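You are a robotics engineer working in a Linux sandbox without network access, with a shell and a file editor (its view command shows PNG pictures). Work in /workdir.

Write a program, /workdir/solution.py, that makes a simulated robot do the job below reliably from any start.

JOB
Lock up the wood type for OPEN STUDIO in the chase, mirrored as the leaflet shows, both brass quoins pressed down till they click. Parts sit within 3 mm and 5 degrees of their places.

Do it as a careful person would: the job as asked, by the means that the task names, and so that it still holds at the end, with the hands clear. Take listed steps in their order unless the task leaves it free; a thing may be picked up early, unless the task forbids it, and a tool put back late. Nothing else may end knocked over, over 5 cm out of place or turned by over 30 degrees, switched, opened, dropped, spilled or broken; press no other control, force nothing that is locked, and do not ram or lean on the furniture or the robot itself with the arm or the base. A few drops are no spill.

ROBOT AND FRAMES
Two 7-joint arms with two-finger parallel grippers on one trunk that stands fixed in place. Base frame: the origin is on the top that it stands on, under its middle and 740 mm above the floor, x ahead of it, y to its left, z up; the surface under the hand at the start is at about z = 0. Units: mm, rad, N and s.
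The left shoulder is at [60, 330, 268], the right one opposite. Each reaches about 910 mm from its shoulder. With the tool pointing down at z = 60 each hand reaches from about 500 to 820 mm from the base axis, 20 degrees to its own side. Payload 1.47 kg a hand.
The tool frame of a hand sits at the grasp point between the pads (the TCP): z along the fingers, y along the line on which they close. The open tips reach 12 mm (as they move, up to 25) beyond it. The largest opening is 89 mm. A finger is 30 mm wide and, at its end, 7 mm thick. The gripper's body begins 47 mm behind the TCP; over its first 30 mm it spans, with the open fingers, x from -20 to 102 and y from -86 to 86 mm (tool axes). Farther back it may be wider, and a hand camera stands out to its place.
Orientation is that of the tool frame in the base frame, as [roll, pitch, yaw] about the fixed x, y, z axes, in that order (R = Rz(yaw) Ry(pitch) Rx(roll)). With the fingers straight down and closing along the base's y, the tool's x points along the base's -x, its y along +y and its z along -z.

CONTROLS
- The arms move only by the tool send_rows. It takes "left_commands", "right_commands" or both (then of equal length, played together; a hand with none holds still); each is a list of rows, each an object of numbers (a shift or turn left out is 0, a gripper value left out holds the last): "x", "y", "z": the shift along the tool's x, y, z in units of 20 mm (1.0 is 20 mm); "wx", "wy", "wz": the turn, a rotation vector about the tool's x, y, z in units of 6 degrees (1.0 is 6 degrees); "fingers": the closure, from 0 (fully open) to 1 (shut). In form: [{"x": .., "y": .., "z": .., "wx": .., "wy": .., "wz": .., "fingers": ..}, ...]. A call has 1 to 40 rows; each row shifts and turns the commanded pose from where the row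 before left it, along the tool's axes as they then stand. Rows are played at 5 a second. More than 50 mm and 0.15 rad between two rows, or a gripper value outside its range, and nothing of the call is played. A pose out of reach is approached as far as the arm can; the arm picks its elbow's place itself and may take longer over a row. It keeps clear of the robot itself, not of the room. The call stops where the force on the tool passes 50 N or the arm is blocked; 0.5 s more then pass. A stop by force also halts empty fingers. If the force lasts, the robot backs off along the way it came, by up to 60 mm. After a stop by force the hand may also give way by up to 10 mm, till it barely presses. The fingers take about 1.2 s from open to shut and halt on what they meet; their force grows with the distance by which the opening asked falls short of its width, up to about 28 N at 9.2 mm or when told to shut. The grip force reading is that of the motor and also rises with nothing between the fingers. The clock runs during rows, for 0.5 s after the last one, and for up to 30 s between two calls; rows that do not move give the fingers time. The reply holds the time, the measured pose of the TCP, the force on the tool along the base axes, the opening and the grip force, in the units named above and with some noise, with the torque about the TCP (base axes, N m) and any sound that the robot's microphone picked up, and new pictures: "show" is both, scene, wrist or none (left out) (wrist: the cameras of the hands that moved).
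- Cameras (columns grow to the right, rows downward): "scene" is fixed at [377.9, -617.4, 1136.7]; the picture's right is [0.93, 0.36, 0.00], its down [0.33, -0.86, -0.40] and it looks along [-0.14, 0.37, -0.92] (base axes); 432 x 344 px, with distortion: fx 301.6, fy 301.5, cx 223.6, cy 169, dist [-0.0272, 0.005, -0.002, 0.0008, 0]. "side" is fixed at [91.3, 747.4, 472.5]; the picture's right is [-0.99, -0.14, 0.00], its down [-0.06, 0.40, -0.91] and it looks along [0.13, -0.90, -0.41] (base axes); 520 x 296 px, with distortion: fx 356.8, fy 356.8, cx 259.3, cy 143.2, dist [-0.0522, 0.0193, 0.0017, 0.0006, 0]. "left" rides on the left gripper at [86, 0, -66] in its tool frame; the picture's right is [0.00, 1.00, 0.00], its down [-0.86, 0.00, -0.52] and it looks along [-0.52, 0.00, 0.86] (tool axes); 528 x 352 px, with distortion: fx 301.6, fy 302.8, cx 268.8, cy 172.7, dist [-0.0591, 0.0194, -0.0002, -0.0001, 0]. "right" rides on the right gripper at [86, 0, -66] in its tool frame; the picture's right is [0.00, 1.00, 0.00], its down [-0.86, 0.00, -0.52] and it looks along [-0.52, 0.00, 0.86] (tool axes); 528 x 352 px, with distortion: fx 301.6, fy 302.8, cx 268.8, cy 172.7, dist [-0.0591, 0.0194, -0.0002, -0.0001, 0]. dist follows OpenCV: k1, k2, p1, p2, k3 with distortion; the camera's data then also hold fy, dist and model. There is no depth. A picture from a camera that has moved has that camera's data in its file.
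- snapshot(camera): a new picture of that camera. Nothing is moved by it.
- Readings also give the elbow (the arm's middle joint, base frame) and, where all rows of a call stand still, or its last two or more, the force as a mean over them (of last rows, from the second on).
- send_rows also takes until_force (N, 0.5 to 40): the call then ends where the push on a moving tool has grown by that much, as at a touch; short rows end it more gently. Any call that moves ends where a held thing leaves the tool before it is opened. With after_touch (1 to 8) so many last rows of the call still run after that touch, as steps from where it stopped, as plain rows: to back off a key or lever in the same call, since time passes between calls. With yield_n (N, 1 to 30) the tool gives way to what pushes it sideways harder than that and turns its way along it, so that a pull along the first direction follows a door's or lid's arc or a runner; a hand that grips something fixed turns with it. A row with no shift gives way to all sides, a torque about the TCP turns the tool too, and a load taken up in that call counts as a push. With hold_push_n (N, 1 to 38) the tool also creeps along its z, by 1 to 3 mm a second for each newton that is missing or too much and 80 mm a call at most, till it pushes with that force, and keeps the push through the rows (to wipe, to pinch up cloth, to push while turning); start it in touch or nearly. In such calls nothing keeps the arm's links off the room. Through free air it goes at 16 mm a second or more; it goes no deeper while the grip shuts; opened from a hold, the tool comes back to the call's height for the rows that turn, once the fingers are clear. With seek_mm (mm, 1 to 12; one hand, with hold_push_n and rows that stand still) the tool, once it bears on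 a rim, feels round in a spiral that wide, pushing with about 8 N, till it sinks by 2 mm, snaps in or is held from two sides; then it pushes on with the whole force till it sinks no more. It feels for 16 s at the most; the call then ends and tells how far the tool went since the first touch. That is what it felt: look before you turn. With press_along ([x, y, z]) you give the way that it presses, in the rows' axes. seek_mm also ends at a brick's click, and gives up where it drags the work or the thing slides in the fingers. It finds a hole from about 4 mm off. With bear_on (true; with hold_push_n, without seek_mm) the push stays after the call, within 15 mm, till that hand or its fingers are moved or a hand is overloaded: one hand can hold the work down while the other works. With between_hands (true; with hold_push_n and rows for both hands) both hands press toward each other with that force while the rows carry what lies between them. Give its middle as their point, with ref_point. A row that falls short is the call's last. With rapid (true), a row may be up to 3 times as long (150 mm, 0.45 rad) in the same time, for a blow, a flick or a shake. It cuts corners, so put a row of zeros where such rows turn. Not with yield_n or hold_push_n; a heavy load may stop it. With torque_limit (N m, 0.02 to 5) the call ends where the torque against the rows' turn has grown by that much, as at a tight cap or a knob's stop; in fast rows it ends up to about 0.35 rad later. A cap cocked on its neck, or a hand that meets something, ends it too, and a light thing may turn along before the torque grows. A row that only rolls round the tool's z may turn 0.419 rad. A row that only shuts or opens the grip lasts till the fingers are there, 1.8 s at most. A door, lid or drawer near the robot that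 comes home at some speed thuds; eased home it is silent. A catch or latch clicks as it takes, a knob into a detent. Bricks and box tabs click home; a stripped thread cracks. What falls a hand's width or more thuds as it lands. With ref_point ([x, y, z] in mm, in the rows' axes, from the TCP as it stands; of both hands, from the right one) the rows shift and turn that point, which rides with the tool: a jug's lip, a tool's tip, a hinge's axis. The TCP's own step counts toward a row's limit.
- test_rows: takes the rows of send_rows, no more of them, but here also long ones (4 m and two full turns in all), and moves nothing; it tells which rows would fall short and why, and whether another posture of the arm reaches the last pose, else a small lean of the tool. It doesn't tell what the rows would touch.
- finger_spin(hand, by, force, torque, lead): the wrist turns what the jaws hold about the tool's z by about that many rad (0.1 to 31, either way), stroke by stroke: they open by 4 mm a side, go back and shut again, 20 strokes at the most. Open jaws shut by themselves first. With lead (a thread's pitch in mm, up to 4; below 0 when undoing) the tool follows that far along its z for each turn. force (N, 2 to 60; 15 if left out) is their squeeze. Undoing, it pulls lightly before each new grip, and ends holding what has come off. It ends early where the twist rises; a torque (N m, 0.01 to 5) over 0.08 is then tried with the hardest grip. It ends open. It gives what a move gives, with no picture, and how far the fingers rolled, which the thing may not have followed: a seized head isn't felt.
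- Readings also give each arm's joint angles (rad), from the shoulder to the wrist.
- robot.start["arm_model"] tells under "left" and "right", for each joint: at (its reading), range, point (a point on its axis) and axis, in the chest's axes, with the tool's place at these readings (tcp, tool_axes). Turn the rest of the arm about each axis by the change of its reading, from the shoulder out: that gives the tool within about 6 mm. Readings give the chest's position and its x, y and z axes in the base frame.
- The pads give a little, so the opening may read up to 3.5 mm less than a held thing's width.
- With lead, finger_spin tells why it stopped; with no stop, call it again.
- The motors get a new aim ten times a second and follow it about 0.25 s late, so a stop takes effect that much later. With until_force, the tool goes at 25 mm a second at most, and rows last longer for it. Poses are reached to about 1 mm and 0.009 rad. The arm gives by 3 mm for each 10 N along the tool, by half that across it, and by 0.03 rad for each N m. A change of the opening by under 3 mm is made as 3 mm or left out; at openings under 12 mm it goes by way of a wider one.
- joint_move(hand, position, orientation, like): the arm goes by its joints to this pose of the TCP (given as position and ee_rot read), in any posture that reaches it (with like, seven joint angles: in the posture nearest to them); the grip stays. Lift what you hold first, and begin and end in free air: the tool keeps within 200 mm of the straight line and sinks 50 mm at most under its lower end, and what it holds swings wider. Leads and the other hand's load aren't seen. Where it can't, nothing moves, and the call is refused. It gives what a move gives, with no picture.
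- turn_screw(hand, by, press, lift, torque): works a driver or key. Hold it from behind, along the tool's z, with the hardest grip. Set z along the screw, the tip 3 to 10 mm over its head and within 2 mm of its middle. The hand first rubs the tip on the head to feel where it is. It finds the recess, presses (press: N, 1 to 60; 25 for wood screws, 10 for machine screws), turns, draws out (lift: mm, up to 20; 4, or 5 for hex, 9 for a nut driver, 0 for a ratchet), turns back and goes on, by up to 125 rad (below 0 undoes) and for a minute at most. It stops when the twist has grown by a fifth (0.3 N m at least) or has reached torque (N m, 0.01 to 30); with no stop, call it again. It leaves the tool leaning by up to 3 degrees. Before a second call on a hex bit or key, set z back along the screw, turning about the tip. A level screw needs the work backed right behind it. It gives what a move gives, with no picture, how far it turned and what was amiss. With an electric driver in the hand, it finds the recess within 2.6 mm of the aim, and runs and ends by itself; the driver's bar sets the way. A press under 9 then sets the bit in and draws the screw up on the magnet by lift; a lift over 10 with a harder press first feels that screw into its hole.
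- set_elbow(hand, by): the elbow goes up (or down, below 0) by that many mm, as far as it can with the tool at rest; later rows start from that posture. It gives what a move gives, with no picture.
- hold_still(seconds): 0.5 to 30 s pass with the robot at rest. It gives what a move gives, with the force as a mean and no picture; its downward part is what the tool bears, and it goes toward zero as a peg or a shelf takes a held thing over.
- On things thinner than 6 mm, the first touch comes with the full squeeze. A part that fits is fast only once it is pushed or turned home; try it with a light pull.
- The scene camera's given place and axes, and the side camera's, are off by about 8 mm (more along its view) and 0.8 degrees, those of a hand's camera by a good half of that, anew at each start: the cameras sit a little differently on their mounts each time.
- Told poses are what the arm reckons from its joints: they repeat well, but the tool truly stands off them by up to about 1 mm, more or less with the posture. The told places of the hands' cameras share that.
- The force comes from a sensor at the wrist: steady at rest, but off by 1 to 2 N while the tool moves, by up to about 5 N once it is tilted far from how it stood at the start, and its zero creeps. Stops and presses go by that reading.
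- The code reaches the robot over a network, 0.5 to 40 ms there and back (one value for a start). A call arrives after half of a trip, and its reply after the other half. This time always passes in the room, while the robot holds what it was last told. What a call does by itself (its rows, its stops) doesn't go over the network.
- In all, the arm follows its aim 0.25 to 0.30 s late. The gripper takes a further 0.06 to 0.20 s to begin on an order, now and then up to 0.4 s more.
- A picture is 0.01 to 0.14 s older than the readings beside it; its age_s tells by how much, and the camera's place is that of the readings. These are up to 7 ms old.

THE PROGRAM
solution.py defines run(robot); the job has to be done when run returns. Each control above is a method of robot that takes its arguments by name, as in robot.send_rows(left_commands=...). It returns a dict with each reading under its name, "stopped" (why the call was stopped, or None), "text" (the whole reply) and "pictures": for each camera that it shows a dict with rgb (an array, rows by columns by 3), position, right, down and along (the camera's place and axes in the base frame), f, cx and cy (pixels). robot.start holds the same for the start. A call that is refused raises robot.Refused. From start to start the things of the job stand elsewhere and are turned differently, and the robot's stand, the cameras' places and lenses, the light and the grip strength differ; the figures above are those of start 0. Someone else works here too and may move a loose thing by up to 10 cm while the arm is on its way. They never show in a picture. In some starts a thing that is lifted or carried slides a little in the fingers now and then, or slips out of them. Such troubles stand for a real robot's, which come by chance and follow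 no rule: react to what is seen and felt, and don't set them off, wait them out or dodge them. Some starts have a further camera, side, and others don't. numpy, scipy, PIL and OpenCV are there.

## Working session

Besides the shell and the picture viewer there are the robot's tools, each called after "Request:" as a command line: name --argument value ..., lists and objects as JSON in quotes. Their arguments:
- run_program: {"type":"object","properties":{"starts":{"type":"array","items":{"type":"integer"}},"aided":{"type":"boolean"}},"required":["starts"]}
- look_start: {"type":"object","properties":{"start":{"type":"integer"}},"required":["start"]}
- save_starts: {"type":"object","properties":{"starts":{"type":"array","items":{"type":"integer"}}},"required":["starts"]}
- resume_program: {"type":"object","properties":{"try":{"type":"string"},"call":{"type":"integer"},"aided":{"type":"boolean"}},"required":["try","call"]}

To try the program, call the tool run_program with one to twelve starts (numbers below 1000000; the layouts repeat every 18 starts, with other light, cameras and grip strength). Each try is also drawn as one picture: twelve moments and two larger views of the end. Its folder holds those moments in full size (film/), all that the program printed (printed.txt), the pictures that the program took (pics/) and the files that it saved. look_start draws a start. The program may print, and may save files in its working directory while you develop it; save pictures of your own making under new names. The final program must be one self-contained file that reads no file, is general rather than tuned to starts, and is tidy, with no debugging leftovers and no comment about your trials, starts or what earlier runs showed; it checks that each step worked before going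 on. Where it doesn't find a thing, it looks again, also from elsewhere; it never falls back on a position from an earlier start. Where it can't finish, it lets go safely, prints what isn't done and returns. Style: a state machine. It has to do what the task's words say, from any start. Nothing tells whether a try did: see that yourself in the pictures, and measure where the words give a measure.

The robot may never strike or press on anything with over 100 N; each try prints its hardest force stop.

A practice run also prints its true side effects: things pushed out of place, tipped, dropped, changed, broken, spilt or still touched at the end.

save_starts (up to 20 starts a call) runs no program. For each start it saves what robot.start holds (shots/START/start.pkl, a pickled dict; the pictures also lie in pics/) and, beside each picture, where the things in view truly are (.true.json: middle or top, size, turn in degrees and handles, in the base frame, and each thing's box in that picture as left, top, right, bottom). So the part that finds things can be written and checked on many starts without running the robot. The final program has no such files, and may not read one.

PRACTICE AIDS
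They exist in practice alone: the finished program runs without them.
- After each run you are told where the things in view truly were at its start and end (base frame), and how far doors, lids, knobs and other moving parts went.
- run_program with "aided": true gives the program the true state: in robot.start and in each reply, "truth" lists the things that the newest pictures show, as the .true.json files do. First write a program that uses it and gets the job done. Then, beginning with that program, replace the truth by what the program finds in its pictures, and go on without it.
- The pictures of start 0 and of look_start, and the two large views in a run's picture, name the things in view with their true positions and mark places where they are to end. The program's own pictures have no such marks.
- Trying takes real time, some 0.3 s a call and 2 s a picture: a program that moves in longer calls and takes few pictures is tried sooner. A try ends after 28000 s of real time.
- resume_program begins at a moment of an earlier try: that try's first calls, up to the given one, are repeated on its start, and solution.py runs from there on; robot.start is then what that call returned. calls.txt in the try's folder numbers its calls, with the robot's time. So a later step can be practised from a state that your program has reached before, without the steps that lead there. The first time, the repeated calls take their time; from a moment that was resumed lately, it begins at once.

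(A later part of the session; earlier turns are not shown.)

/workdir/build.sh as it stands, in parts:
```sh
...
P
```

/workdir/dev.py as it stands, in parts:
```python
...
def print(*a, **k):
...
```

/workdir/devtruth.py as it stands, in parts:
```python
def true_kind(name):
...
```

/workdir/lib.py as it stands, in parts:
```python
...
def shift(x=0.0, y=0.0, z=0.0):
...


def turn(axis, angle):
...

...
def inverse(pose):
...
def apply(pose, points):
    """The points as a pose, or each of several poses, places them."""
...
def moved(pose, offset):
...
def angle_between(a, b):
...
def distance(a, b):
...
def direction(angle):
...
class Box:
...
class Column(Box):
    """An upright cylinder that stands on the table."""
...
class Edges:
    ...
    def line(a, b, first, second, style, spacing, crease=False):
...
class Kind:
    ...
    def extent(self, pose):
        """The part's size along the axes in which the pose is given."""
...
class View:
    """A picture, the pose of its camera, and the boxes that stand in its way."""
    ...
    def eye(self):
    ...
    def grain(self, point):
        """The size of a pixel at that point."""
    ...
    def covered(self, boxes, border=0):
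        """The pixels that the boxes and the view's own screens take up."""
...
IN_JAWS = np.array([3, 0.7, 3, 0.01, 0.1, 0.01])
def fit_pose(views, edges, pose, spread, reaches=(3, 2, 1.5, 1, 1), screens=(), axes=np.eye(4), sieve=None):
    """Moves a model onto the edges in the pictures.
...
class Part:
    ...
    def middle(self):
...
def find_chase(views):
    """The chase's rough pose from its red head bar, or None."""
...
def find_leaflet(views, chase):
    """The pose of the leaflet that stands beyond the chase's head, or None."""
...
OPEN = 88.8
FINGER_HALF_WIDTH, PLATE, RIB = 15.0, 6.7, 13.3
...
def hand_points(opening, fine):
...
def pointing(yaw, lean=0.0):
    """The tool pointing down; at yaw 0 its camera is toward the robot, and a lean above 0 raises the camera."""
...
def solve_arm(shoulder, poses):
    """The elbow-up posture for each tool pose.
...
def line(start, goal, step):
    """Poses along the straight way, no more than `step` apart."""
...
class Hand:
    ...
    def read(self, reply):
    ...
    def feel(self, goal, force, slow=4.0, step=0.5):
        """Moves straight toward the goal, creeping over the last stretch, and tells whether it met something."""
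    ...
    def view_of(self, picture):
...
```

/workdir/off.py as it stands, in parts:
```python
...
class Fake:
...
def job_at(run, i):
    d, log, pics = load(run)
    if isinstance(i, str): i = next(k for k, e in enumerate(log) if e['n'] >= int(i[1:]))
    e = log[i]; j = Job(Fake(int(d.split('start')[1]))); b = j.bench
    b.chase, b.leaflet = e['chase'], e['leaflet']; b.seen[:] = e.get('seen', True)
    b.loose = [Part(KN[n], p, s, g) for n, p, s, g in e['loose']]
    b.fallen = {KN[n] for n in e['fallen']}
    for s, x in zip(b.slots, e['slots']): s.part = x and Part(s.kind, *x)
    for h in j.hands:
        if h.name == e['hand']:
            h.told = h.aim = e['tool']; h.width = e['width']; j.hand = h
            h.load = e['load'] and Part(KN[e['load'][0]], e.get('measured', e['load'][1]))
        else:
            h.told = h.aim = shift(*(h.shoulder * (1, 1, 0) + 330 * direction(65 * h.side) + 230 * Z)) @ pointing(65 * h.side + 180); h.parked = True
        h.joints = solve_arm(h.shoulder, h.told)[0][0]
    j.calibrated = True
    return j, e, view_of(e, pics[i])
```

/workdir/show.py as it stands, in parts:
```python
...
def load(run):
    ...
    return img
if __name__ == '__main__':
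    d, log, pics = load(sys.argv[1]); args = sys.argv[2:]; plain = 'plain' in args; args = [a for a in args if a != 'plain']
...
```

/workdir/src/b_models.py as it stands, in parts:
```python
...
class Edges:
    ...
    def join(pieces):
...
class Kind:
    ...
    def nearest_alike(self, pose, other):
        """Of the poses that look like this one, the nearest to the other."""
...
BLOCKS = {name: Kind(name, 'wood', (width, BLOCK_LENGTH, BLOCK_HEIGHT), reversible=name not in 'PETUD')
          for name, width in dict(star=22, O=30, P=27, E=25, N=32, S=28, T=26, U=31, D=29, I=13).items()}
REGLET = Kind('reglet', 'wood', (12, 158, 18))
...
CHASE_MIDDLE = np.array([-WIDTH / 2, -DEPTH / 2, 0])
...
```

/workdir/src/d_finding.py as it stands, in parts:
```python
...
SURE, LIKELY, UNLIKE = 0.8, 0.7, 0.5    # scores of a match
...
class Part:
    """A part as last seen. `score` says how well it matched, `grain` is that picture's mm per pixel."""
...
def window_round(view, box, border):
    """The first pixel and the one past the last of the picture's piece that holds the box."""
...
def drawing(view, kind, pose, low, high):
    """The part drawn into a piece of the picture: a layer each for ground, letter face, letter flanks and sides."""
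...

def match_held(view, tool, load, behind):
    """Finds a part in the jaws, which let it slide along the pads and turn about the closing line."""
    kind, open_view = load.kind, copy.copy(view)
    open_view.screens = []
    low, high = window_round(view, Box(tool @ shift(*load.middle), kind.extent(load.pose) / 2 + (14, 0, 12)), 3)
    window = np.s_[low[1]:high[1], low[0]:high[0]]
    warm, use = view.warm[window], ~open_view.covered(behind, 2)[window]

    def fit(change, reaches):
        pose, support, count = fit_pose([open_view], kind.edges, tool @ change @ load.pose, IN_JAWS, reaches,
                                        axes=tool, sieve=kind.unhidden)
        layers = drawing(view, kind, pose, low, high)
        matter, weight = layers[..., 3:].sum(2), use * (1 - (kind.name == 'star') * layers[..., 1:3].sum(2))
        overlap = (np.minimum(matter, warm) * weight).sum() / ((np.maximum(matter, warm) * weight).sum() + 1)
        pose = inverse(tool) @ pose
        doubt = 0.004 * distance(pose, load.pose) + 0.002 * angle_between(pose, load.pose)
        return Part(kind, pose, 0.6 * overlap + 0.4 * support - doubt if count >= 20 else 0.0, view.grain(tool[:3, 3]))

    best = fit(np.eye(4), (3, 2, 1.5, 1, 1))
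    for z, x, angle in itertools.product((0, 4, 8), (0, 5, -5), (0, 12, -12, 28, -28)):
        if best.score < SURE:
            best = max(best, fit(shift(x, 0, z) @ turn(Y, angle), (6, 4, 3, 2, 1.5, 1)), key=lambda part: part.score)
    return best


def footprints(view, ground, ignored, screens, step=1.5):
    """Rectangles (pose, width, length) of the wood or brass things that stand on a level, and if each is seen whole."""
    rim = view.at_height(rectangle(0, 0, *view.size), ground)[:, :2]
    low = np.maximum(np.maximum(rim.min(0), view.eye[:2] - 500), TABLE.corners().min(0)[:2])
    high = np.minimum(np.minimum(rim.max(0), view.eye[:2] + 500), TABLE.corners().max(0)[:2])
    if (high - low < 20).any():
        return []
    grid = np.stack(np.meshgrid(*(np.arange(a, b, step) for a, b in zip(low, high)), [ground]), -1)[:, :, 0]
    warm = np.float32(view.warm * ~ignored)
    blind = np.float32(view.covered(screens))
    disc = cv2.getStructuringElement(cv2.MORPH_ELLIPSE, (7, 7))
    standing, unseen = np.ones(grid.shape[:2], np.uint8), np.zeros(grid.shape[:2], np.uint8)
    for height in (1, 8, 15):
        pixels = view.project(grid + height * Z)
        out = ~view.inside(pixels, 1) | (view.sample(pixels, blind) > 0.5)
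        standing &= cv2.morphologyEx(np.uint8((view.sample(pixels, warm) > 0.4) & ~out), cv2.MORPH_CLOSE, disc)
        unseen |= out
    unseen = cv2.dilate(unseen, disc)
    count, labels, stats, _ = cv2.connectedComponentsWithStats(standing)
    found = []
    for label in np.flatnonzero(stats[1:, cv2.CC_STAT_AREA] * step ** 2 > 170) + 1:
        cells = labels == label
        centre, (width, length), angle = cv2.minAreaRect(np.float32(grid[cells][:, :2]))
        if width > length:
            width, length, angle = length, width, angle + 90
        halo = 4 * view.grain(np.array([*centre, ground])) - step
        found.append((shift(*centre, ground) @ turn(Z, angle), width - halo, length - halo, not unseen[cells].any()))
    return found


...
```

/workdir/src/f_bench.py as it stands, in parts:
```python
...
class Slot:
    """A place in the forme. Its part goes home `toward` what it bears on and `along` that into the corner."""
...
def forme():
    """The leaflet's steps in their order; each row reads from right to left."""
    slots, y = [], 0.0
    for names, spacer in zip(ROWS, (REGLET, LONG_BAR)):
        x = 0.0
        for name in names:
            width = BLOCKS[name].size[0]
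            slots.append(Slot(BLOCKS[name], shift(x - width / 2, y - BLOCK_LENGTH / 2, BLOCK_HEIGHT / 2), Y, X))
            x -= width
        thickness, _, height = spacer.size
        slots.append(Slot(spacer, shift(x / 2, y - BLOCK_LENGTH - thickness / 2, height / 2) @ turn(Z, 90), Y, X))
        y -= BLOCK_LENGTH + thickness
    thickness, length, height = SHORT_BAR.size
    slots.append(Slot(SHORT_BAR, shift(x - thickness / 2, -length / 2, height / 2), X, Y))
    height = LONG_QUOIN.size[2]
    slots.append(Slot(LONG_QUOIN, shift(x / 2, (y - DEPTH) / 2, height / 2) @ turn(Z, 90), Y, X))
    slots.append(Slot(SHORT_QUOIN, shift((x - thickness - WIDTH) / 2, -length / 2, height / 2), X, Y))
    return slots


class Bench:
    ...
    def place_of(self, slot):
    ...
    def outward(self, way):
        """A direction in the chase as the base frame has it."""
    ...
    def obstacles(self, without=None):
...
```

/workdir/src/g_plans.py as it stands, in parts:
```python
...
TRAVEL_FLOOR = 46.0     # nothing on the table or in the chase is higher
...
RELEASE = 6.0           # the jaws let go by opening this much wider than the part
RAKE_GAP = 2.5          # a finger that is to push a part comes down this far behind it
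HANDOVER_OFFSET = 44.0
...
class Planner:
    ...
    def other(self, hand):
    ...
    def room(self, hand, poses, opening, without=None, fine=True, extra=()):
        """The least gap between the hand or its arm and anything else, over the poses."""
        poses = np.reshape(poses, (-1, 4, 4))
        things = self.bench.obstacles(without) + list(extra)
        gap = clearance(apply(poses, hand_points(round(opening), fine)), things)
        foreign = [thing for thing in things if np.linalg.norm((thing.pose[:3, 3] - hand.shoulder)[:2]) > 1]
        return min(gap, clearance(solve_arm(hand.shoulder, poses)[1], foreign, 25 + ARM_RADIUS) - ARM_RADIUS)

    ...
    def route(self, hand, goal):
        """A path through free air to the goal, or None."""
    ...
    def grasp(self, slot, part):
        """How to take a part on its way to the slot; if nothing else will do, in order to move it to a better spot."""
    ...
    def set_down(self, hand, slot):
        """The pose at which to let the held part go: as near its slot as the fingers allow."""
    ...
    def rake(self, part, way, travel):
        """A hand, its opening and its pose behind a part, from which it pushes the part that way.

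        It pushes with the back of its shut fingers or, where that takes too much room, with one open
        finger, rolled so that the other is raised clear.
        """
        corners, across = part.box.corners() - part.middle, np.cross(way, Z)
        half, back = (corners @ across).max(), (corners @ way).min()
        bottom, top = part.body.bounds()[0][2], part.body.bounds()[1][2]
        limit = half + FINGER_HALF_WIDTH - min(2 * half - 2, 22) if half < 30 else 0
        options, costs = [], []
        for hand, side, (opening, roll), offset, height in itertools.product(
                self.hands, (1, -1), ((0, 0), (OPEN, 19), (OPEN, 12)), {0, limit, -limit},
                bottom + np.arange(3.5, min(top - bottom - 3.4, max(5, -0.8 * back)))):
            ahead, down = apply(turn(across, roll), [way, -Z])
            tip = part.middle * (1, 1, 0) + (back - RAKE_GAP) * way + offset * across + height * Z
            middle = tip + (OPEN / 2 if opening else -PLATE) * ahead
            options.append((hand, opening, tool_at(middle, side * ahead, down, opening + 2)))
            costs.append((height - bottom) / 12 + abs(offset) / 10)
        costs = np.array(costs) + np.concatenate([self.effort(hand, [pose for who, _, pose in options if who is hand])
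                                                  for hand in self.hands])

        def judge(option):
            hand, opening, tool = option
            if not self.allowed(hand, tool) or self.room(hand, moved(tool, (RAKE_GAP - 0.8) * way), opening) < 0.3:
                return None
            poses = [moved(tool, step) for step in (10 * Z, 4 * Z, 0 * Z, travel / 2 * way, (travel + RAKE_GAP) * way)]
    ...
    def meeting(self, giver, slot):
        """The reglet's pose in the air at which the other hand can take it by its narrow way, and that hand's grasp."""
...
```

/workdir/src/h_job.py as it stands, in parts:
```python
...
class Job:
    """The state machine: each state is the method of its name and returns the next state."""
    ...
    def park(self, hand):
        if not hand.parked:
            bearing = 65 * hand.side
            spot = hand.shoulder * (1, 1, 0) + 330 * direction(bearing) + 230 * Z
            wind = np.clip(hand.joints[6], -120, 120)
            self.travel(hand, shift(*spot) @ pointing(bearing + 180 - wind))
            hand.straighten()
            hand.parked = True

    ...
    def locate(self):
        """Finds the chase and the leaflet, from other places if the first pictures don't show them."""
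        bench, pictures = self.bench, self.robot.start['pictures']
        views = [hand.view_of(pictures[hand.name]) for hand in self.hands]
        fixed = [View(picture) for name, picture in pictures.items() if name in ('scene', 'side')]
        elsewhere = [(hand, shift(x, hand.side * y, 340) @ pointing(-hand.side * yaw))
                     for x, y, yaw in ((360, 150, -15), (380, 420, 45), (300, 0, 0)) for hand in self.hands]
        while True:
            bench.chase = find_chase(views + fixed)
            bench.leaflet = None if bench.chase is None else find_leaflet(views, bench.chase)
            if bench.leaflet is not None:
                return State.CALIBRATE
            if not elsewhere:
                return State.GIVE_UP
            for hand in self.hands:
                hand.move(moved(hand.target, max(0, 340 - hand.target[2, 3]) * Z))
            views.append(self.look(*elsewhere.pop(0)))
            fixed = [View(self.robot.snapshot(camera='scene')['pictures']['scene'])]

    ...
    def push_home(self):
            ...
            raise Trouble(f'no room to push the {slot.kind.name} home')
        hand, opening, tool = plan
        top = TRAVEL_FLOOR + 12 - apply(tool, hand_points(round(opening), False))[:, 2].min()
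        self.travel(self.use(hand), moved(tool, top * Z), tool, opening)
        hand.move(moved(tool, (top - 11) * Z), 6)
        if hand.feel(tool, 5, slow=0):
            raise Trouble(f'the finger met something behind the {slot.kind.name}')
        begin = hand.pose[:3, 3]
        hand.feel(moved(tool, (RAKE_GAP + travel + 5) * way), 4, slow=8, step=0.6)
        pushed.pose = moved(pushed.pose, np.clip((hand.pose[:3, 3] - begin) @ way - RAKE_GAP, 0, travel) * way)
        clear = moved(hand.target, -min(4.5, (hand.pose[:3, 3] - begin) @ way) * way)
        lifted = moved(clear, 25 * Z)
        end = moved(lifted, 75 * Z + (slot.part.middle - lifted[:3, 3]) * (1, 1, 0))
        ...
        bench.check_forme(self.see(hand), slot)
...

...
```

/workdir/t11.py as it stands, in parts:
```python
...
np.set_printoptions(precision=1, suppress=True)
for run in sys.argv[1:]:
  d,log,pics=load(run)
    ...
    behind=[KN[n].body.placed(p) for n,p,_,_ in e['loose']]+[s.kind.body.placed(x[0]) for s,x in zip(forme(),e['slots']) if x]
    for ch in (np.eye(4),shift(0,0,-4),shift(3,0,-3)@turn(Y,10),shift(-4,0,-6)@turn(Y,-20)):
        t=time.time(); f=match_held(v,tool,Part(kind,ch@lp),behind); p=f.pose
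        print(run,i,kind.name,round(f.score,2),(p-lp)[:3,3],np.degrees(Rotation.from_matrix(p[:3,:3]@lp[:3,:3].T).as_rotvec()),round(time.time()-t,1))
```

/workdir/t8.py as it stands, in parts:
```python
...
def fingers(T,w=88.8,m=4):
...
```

```bash
cd /workdir && python3 - <<'E'
p='src/d_finding.py'; s=open(p).read()
a=s.index('def match_held('); b=s.index('def footprints(')
s=s[:a]+'''def match_held(view, tool, load, behind):
    """Finds a part in the jaws, which let it slide along the pads and turn about the closing line."""
    kind, open_view = load.kind, copy.copy(view)
    open_view.screens = []
    low, high = window_round(view, Box(tool @ shift(*load.middle), kind.extent(load.pose) / 2 + (14, 0, 12)), 3)
    window = np.s_[low[1]:high[1], low[0]:high[0]]
    reward = np.where(open_view.covered(behind, 2)[window], 0.3, 1.0)

    def evidence(pose, warm=None):
        """How far the colours within the part's outline speak for it; at best, if none are given."""
        layers = drawing(view, kind, pose, low, high)
        matter, letter = layers[..., 3:].sum(2), layers[..., 1:3].sum(2)
        if warm is None:
            return (reward * matter + 0.4 * letter).sum() + 1
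        stain = warm * (kind.name != 'star')
        return (matter * (reward * warm - (1 - warm)) + letter * (0.4 - 1.4 * stain)).sum()

    def fit(change, reaches):
        pose, support, count = fit_pose([open_view], kind.edges, tool @ change @ load.pose, IN_JAWS, reaches,
                                        axes=tool, sieve=kind.unhidden)
        share = evidence(pose, view.warm[window]) / max(expected, evidence(pose))
        pose = inverse(tool) @ pose
        doubt = 0.005 * distance(pose, load.pose) + 0.004 * angle_between(pose, load.pose)
        return Part(kind, pose, 0.7 * share + 0.3 * support - doubt if count >= 20 else 0.0, view.grain(tool[:3, 3]))

    expected = evidence(tool @ load.pose)
    best = fit(np.eye(4), (3, 2, 1.5, 1, 1))
    for z, x, angle in itertools.product((0, 4, 8), (0, 5, -5), (0, 12, -12, 28, -28)):
        if best.score < SURE:
            best = max(best, fit(shift(x, 0, z) @ turn(Y, angle), (6, 4, 3, 2, 1.5, 1)), key=lambda part: part.score)
    return best


'''+s[b:]
open(p,'w').write(s)
E
./build.sh dev 0; sed -i 's/^for run in sys.argv\[1:\]:/seen=set()\nfor run in sys.argv[1:]:/' t11.py; python3 - <<'E'
s=open('/workdir/t11.py').read()
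a=s.index("    for ch in")
s=s[:a]+'''    out=[]
    for ch in (np.eye(4),shift(0,0,-4),shift(3,0,-3)@turn(Y,10),shift(-4,0,-6)@turn(Y,-20)):
        f=match_held(v,tool,Part(kind,ch@lp),behind); p=f.pose
        out.append('%.2f(%.1f,%.1f,%.0f)'%(f.score,*(p-lp)[[0,2],3],np.degrees(Rotation.from_matrix(p[:3,:3]@lp[:3,:3].T).as_rotvec())[1]))
    print(run,i,kind.name,*out)
'''
open('/workdir/t11.py','w').write(s)
E
python3 t11.py 8 10 11:0 11:1 11:2 | awk '!(/11:0 2[1-9]|11:0 3/)'
```

```text
8 11 star 0.82(-2.3,1.9,-1) 0.78(-1.9,1.5,-1) 0.71(-1.8,1.5,-1) 0.67(-2.3,1.8,-1)
8 13 star 0.89(-1.1,0.3,1) 0.83(-1.1,0.2,1) 0.75(-1.0,0.2,2) 0.77(-1.1,0.2,1)
8 16 O 0.73(-1.3,0.9,-1) 0.68(-1.2,0.7,-1) 0.62(-1.3,2.3,4) 0.57(-1.4,0.9,-1)
10 9 star 0.90(-0.1,1.0,1) 0.84(-0.0,0.9,1) 0.79(-0.0,0.9,2) 0.73(-0.1,1.0,1)
10 12 O 0.76(-0.3,0.4,-1) 0.70(-0.4,0.4,-1) 0.65(-0.3,0.3,-1) 0.54(-0.3,0.3,-1)
10 14 O 0.76(-0.2,0.3,0) 0.70(-0.1,0.2,1) 0.62(-0.1,0.2,1) 0.62(-0.3,0.3,0)
10 17 P 0.78(-0.7,0.8,-0) 0.74(-0.6,0.7,-1) 0.68(-0.6,0.7,-0) 0.56(-0.8,0.8,-1)
10 19 P 0.78(-0.9,0.5,1) 0.73(-0.8,0.5,1) 0.65(-0.8,0.5,1) 0.66(-0.9,0.6,1)
10 22 E 0.64(-1.4,0.8,-2) 0.58(-1.3,0.7,-2) 0.55(-0.4,1.0,2) 0.38(-1.6,0.9,-2)
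10 24 E 0.75(-0.5,0.3,0) 0.68(-0.4,0.2,0) 0.62(-0.5,0.3,0) 0.56(-0.4,0.3,0)
10 27 N 0.77(0.5,0.8,0) 0.74(0.5,0.8,0) 0.62(0.6,0.7,0) 0.62(0.5,0.7,0)
11:0 9 star 0.89(-1.1,1.1,1) 0.84(-1.1,1.1,1) 0.79(-1.0,1.0,2) 0.71(-1.1,1.1,1)
11:0 12 O 0.72(-0.7,-0.1,-1) 0.67(-0.5,-0.3,-0) 0.65(-0.5,-0.4,-0) 0.42(-0.7,-0.2,-1)
11:0 14 O 0.75(-0.8,0.1,-0) 0.69(-0.7,-0.0,-0) 0.62(-0.6,-0.1,-1) 0.49(-1.1,0.2,-1)
11:0 19 P 0.71(-1.0,0.8,-0) 0.67(-0.9,0.8,-1) 0.59(-0.9,0.8,-1) 0.44(-0.9,0.8,-1)
11:0 20 P 0.72(-0.9,0.7,-1) 0.66(-0.8,0.7,-1) 0.59(-0.9,0.7,-0) 0.44(-1.1,0.8,-1)
11:1 11 star 0.86(-1.3,1.2,1) 0.83(-1.3,1.2,1) 0.72(-1.3,1.2,1) 0.74(-1.4,1.3,1)
11:1 14 O 0.72(-1.1,0.5,-0) 0.67(-1.0,0.4,-0) 0.60(-1.1,0.5,-0) 0.54(-1.2,0.6,-0)
11:1 17 P 0.73(-0.6,-0.0,-1) 0.68(-0.5,-0.1,-0) 0.59(-0.5,-0.1,-0) 0.52(-0.5,-0.1,-2)
11:1 22 E 0.75(-0.5,0.8,-1) 0.69(-0.3,0.6,-0) 0.62(-0.2,0.5,-0) 0.58(-0.6,0.8,-1)
11:2 12 star 0.83(-2.0,1.4,-1) 0.79(-1.6,1.0,-1) 0.76(-1.7,1.2,-1) 0.61(-2.1,1.5,-1)
11:2 14 star 0.85(-1.0,1.9,1) 0.79(-0.9,1.8,0) 0.69(-0.8,1.7,1) 0.75(-1.0,1.9,-0)
11:2 17 O 0.76(-0.2,0.1,0) 0.71(-0.2,0.1,0) 0.62(-0.1,0.0,0) 0.62(-0.2,0.1,0)
11:2 20 P 0.72(-1.0,0.5,0) 0.67(-0.8,0.3,-0) 0.64(-1.1,6.7,20) 0.51(-0.9,0.4,-0)
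```

```bash
cd /workdir && python3 - <<'E'
p='src/b_models.py'; s=open(p).read()
s=s.replace("dict(star=22,","dict(star=21.6,")
open(p,'w').write(s)
p='src/f_bench.py'; s=open(p).read()
s=s.replace('''        thickness, _, height = spacer.size
        slots.append(Slot(spacer, shift(x / 2,''','''        thickness, length, height = spacer.size
        x = -length
        slots.append(Slot(spacer, shift(x / 2,''')
open(p,'w').write(s)
p='src/g_plans.py'; s=open(p).read()
s=s.replace('''        things = self.bench.obstacles(without) + list(extra)
''','''        things = self.bench.obstacles(without) + list(extra) + [Column(self.other(hand).shoulder, UPPER_ARM_ROOM, 650)]
''')
s=s.replace("RAKE_GAP = 2.5 ","UPPER_ARM_ROOM = 100.0  # round the other arm's shoulder\nNEARLY_SHUT = 4.0\nRAKE_GAP = 2.5 ")
s=s.replace("((0, 0), (OPEN, 19), (OPEN, 12))","((NEARLY_SHUT, 0), (OPEN, 19), (OPEN, 12))")
s=s.replace("middle = tip + (OPEN / 2 if opening else -PLATE) * ahead","middle = tip + (opening / 2 if roll else -opening / 2 - PLATE) * ahead")
s=s.replace("costs.append((height - bottom) / 12 + abs(offset) / 10)","costs.append((height - bottom) / 12 + abs(offset) / 10 + 3 * (roll == 0))")
s=s.replace("It pushes with the back of its shut fingers or, where that takes too much room, with one open\n        finger, rolled so that the other is raised clear.","It pushes with one open finger, rolled so that the other is raised clear, or else with the back\n        of its nearly shut fingers.")
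open(p,'w').write(s)
p='src/h_job.py'; s=open(p).read()
s=s.replace('''            bearing = 65 * hand.side
            spot = hand.shoulder * (1, 1, 0) + 330 * direction(bearing) + 230 * Z''','''            bearing = 68 * hand.side
            spot = hand.shoulder * (1, 1, 0) + 400 * direction(bearing) + 200 * Z''')
s=s.replace('''        hand.feel(moved(tool, (RAKE_GAP + travel + 5) * way), 4, slow=8, step=0.6)
        pushed.pose = moved(pushed.pose, np.clip((hand.pose[:3, 3] - begin) @ way - RAKE_GAP, 0, travel) * way)
        clear = moved(hand.target, -min(4.5, (hand.pose[:3, 3] - begin) @ way) * way)''','''        play = 0 if opening == OPEN else opening
        hand.feel(moved(tool, (RAKE_GAP + travel + play + 5) * way), 4, slow=8 + play, step=0.6)
        gone = (hand.pose[:3, 3] - begin) @ way
        pushed.pose = moved(pushed.pose, np.clip(gone - RAKE_GAP - play, 0, travel) * way)
        clear = moved(hand.target, -min(4.5 + play, gone) * way)''')
open(p,'w').write(s)
E
sed -i 's/330 \* direction(65 \* h.side) + 230 \* Z)) @ pointing(65/400 * direction(68 * h.side) + 200 * Z)) @ pointing(68/' off.py
./build.sh dev 0; cat > dry.py <<'E'
"""kinematic dry run of the planner over the layouts"""
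from off import *
from devtruth import *
import devtruth, time, json, os
devtruth.__dict__.update({k:v for k,v in lib.__dict__.items() if k.isupper()})
def parkpose(h): return shift(*(h.shoulder*(1,1,0)+400*direction(68*h.side)+200*Z))@pointing(68*h.side+180)
def put(h,p): h.told=h.aim=p; h.joints=solve_arm(h.shoulder,p)[0][0]
def layout(n):
    j=Job(Fake(n)); b=j.bench; st=j.robot.start
    cache=f'v/lay{n}.pkl'
    if not os.path.exists(cache):
        views=[h.view_of(st['pictures'][h.name]) for h in j.hands]; fixed=[View(p) for k,p in st['pictures'].items() if k in('scene','side')]
        c=find_chase(views+fixed); pickle.dump((c,find_leaflet(views,c)),open(cache,'wb'))
    b.chase,b.leaflet=pickle.load(open(cache,'rb')); b.seen[:]=True
    seen={}
    for f in glob.glob(f'shots/{n}/pics/*.true.json'):
        t=json.load(open(f)); t=t if isinstance(t,list) else t.get('things',t)
        for x in t: seen[(x['name'],tuple(x['centre']))]=x
    for x in seen.values():
        k=devtruth.true_kind(x['name'])
        if k is None: continue
        lie=turn(Z,x['yaw']) if k.glyph else turn(Z,x['yaw']-90)@(turn(Y,90) if k.stuff!='dark' else np.eye(4))
        b.loose.append(Part(k,shift(*x['centre'][:2],k.extent(lie)[2]/2)@lie,.9,.5))
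    for h in j.hands: put(h,parkpose(h)); h.parked=True; h.width=OPEN
    return j
def go(j,h,goal,what):
    o=j.planner.other(h); put(o,parkpose(o)); o.parked=True
    z=TRAVEL_FLOOR+12-apply(h.target,hand_points(round(h.width),False))[:,2].min()-(12 if h.load else 0)*-1
    if z>0: put(h,moved(h.target,z*Z))
    r=j.planner.route(h,goal); put(h,goal); h.parked=False
    return '' if r else f' NOROUTE({what})'
def dry(n):
    j=layout(n); b=j.bench; pl=j.planner; out=[]
    for slot in b.slots:
        parts=[p for p in b.loose if p.kind is slot.kind]
        if not parts: out.append(f'{slot.kind.name}:-'); slot.part=Part(slot.kind,b.place_of(slot)); continue
        part=parts[0]; txt=''
        for k in range(4):
            g=pl.grasp(slot,part)
            if g is None: txt+=f' NOGRASP{np.int32(part.middle[:2])}'; break
            h=g.hand; tool=part.pose@g.pose; txt+=h.name[0]+go(j,h,moved(tool,100*Z),'hover')
            put(h,moved(tool,60*Z)); h.width=g.width; h.load=Part(part.kind,inverse(g.pose)); b.loose.remove(part)
            if g.rest is not None:
                p=pl.spot(h,h.load,[g.rest],h.pose,slot)
                if p is None: txt+=' NOSPOT'; break
                txt+='a'+go(j,h,moved(p@g.pose,60*Z),'aside'); part=Part(part.kind,p); b.loose.append(part); h.load=None; h.width=OPEN; continue
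            if g.to_hand_over:
                m=pl.meeting(h,slot)
                if m is None: txt+=' NOMEET'; break
                txt+='m'+go(j,h,m[0]@g.pose,'give'); t=m[1].hand
                txt+='' if pl.route(t,m[0]@m[1].pose@shift(z=-60)) else ' NOROUTE(take)'
                h.load=None; h.width=OPEN; h=t; put(h,m[0]@m[1].pose); h.load=Part(REGLET,inverse(m[1].pose)); h.width=12
            if slot.is_quoin: txt+=go(j,h,moved(slot.kind.nearest_alike(b.place_of(slot),b.place_of(slot))@inverse(h.load.pose),38*Z),'ins')[:0]; break
            p=pl.set_down(h,slot)
            if p is None: txt+=' NOSETDOWN'; break
            txt+=go(j,h,moved(p@inverse(h.load.pose),38*Z),'in'); h.load=None; h.width=OPEN
            off=(p-b.place_of(slot))[:3,3]@b.chase[:3,:3]
            slot.part=Part(slot.kind,moved(b.place_of(slot),b.outward(slot.toward*(off@slot.toward))))
            r=pl.rake(slot.part,b.outward(slot.toward),-off@slot.toward)
            txt+=' NORAKE' if r is None else '/'+r[0].name[0].upper()+('' if r[1]==OPEN else 's')+go(j,r[0],moved(r[2],40*Z),'rake')
            break
        for h in j.hands: h.load=None; h.width=OPEN
        if part in b.loose: b.loose.remove(part)
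        slot.part=Part(slot.kind,b.place_of(slot)); out.append(f'{slot.kind.name}:{txt}')
    print(n,np.int32(apply(b.chase,CHASE_MIDDLE)[:2]),' '.join(out),flush=True)
if __name__=='__main__':
    for n in map(int,sys.argv[1:]): dry(n)
E
head -c 500 shots/0/pics/000_scene.true.json; echo; export OMP_NUM_THREADS=1; time (python3 dry.py 0 1 2 3 4 5 6 7 8 > v/d1.txt 2>&1 & python3 dry.py 9 10 11 12 13 14 15 16 17 > v/d2.txt 2>&1; wait); cat v/d1.txt v/d2.txt
```

```text
{"time_s": 0.0, "things": [{"name": "star block", "centre": [388.0, 36.0, 12.0], "size": [22.0, 50.0, 23.0], "yaw": -61.0, "tilt": 0, "foot_top_z": [0.0, 23.0], "box": [274, 145, 288, 152]}, {"name": "letter o block", "centre": [114.0, -471.0, 12.0], "size": [30.0, 50.0, 23.0], "yaw": -114.0, "tilt": 0, "foot_top_z": [0.0, 23.0], "box": [165, 229, 179, 245]}, {"name": "letter p block", "centre": [94.0, 73.0, 12.0], "size": [27.0, 50.0, 23.0], "yaw": 96.0, "tilt": 0, "foot_top_z": [0.0, 23.0], "b
0 [ 364 -170] star:l/L O:rar/Rs P:rar/Rs E:rar/L N:l/L star:r/Rs reglet:rm/L S:lal/L T:lal/L U:r/Rs D:r/Rs I:r/Rs O:l/L long bar:r NORAKE short bar:r NORAKE long quoin:- short quoin:rar
1 [367 -69] star:r/Rs O:r/Rs P:l/L E:rar/Rs N:l/L star:r/Rs reglet:lm/L S:l/L T:l/L U:l/Ls D:r/Rs I:r/Rs O:l/Ls long bar:r NORAKE short bar:r NORAKE long quoin:- short quoin:rarar
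2 [320  77] star:lal/Ls O:l/Ls P:r/Rs E:rar/R N:r/R star:l/Ls reglet:lm/R S:rar/Rs T:l/Ls U:l/Ls D:lal/Ls I:l/Ls O: NOGRASP[ 40 213] long bar:l NORAKE short bar:l NORAKE long quoin:- short quoin:rar
3 [ 371 -166] star:r/Rs O:rar/Rs P:rar/Rs E:r/Rs N:r/Rs star:r/Rs reglet:rm/L S:r/Rs T:rar/Rs U:r/Rs D:l/L I:l/L O:r/Rs long bar:r NORAKE short bar:l NORAKE long quoin:- short quoin:rar
4 [371  29] star:r/Rs O:r/Rs P:l/Ls E:l/Ls N:lal/Ls star:r/R reglet:lm/R S:l/Ls T:l/Ls U:l/Ls D:l/Ls I:r/Rs O:l/Ls long bar: NOGRASP[ 102 -148] short bar:l NORAKE long quoin:- short quoin:rar
5 [373 129] star:lal/Ls O:l/Ls P:l/Ls E:l/Ls N:l/Ls star:r/R reglet:lm/R S:r/Rs T:r/Rs U:r/R D:l/Ls I:r/R O:lal/Ls long bar:l NORAKE short bar:l NORAKE long quoin:- short quoin:rar
6 [322 174] star:lal/Ls O:rar/R P:lal/Ls E:l/R N:l/Ls star:l/Ls reglet:lm/R S:rar/R T:l/Ls U:l/R D:lal/R I:r/R O:l/R long bar:r NORAKE short bar:l NORAKE long quoin:- short quoin:lal
7 [ 365 -169] star:l/L O:r/Rs P:r/Rs E:r/L N:l/L star:lal/Ls reglet:lm/L S:rar/Rs T:l/L U:r/Rs D:r/Rs I:r/Rs O:r/Rs long bar:r NORAKE short bar:r NORAKE long quoin:- short quoin:rar
8 [ 376 -162] star:l/L O:r/Rs P:r/Rs E:r/Rs N:r/Rs star:rar/Rs reglet:rm/L S:r/Rs T:l/L U:rar/L D:l/L I:lal/L O:l/L long bar:r NORAKE short bar:r NORAKE long quoin:- short quoin:rar
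9 [373  25] star:r/Rs O:rar/Rs P:r/Rs E:r/Rs N:lal/Ls star:l/Ls reglet:lalm/R S:r/Rs T:r/Rs U:l/Ls D:l/Ls I:r/R O:r/R long bar:r NORAKE short bar:l NORAKE long quoin:- short quoin:rar
10 [370  33] star:lal/Ls O:l/Ls P:l/Ls E:r/Rs N:l/Ls star:r/R reglet:lm/R S:r/Rs T:r/Rs U:rar/Rs D:r/Rs I:r/Rs O:rar/R long bar:r NORAKE short bar:l NORAKE long quoin:- short quoin:ralal
11 [ 363 -178] star:l/L O:r/Rs P:l/L E:r/Rs N:r/L star:r/Rs reglet:rm/L S:l/L T:l/L U:r/Rs D:r/Rs I:r/Rs O:r/Rs long bar:rar NORAKE short bar:r NORAKE long quoin:- short quoin:rar
12 [357 132] star:l/Ls O:l/Ls P:lal/Ls E:l/Ls N:lal/R star:r/R reglet:lm/R S:l/Ls T:l/Ls U:r/R D:r/R I:r/R O:l/Ls long bar:l NORAKE short bar:l NORAKE long quoin:- short quoin:lal
13 [322 133] star:r/Rs O:rar/Rs P:l/Ls E:l/Ls N:l/R star:rar/R reglet:lm/R S:r/Rs T:l/Ls U:l/Ls D:lal/Ls I:l/R O:l/R long bar:r NORAKE short bar:l NORAKE long quoin:- short quoin:ralal
14 [374 134] star:lal/Ls O:l/Ls P:r/R E:rar/R N:rar/R star:r/R reglet:lm/R S:r/Rs T:lal/Ls U:l/Ls D:l/Ls I:l/Ls O:l/Ls long bar:r NORAKE short bar:l NORAKE long quoin:- short quoin:lalal
15 [366  34] star:l/Ls O:lal/Ls P:r/Rs E:r/Rs N:rar/R star:r/R reglet:lm/R S:r/Rs T:l/Ls U:r/Rs D:l/Ls I:l/Ls O:l/Ls long bar:l NORAKE short bar:lal NORAKE long quoin:- short quoin:rar
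16 [365 229] star:l/Ls O:r/R P:l/Ls E:l/Ls N:l/Ls star:lal/Ls reglet:lm/R S:l/Ls T:r/R U:r/R D:l/Ls I:l/R O:lal/R long bar:r NORAKE short bar:l NORAKE long quoin:- short quoin:lal
17 [370 -63] star:r/Rs O:r/Rs P:r/Rs E:r/Rs N: NOGRASP[678 150] star:rar/Rs reglet:lm/L S:lal/L T:lal/L U:r/Rs D:r/Rs I:rar/Rs O:l/Ls long bar:r NORAKE short bar:r NORAKE long quoin:- short quoin:rarar
real	1m8.341s
user	2m14.198s
sys	0m1.495s
```

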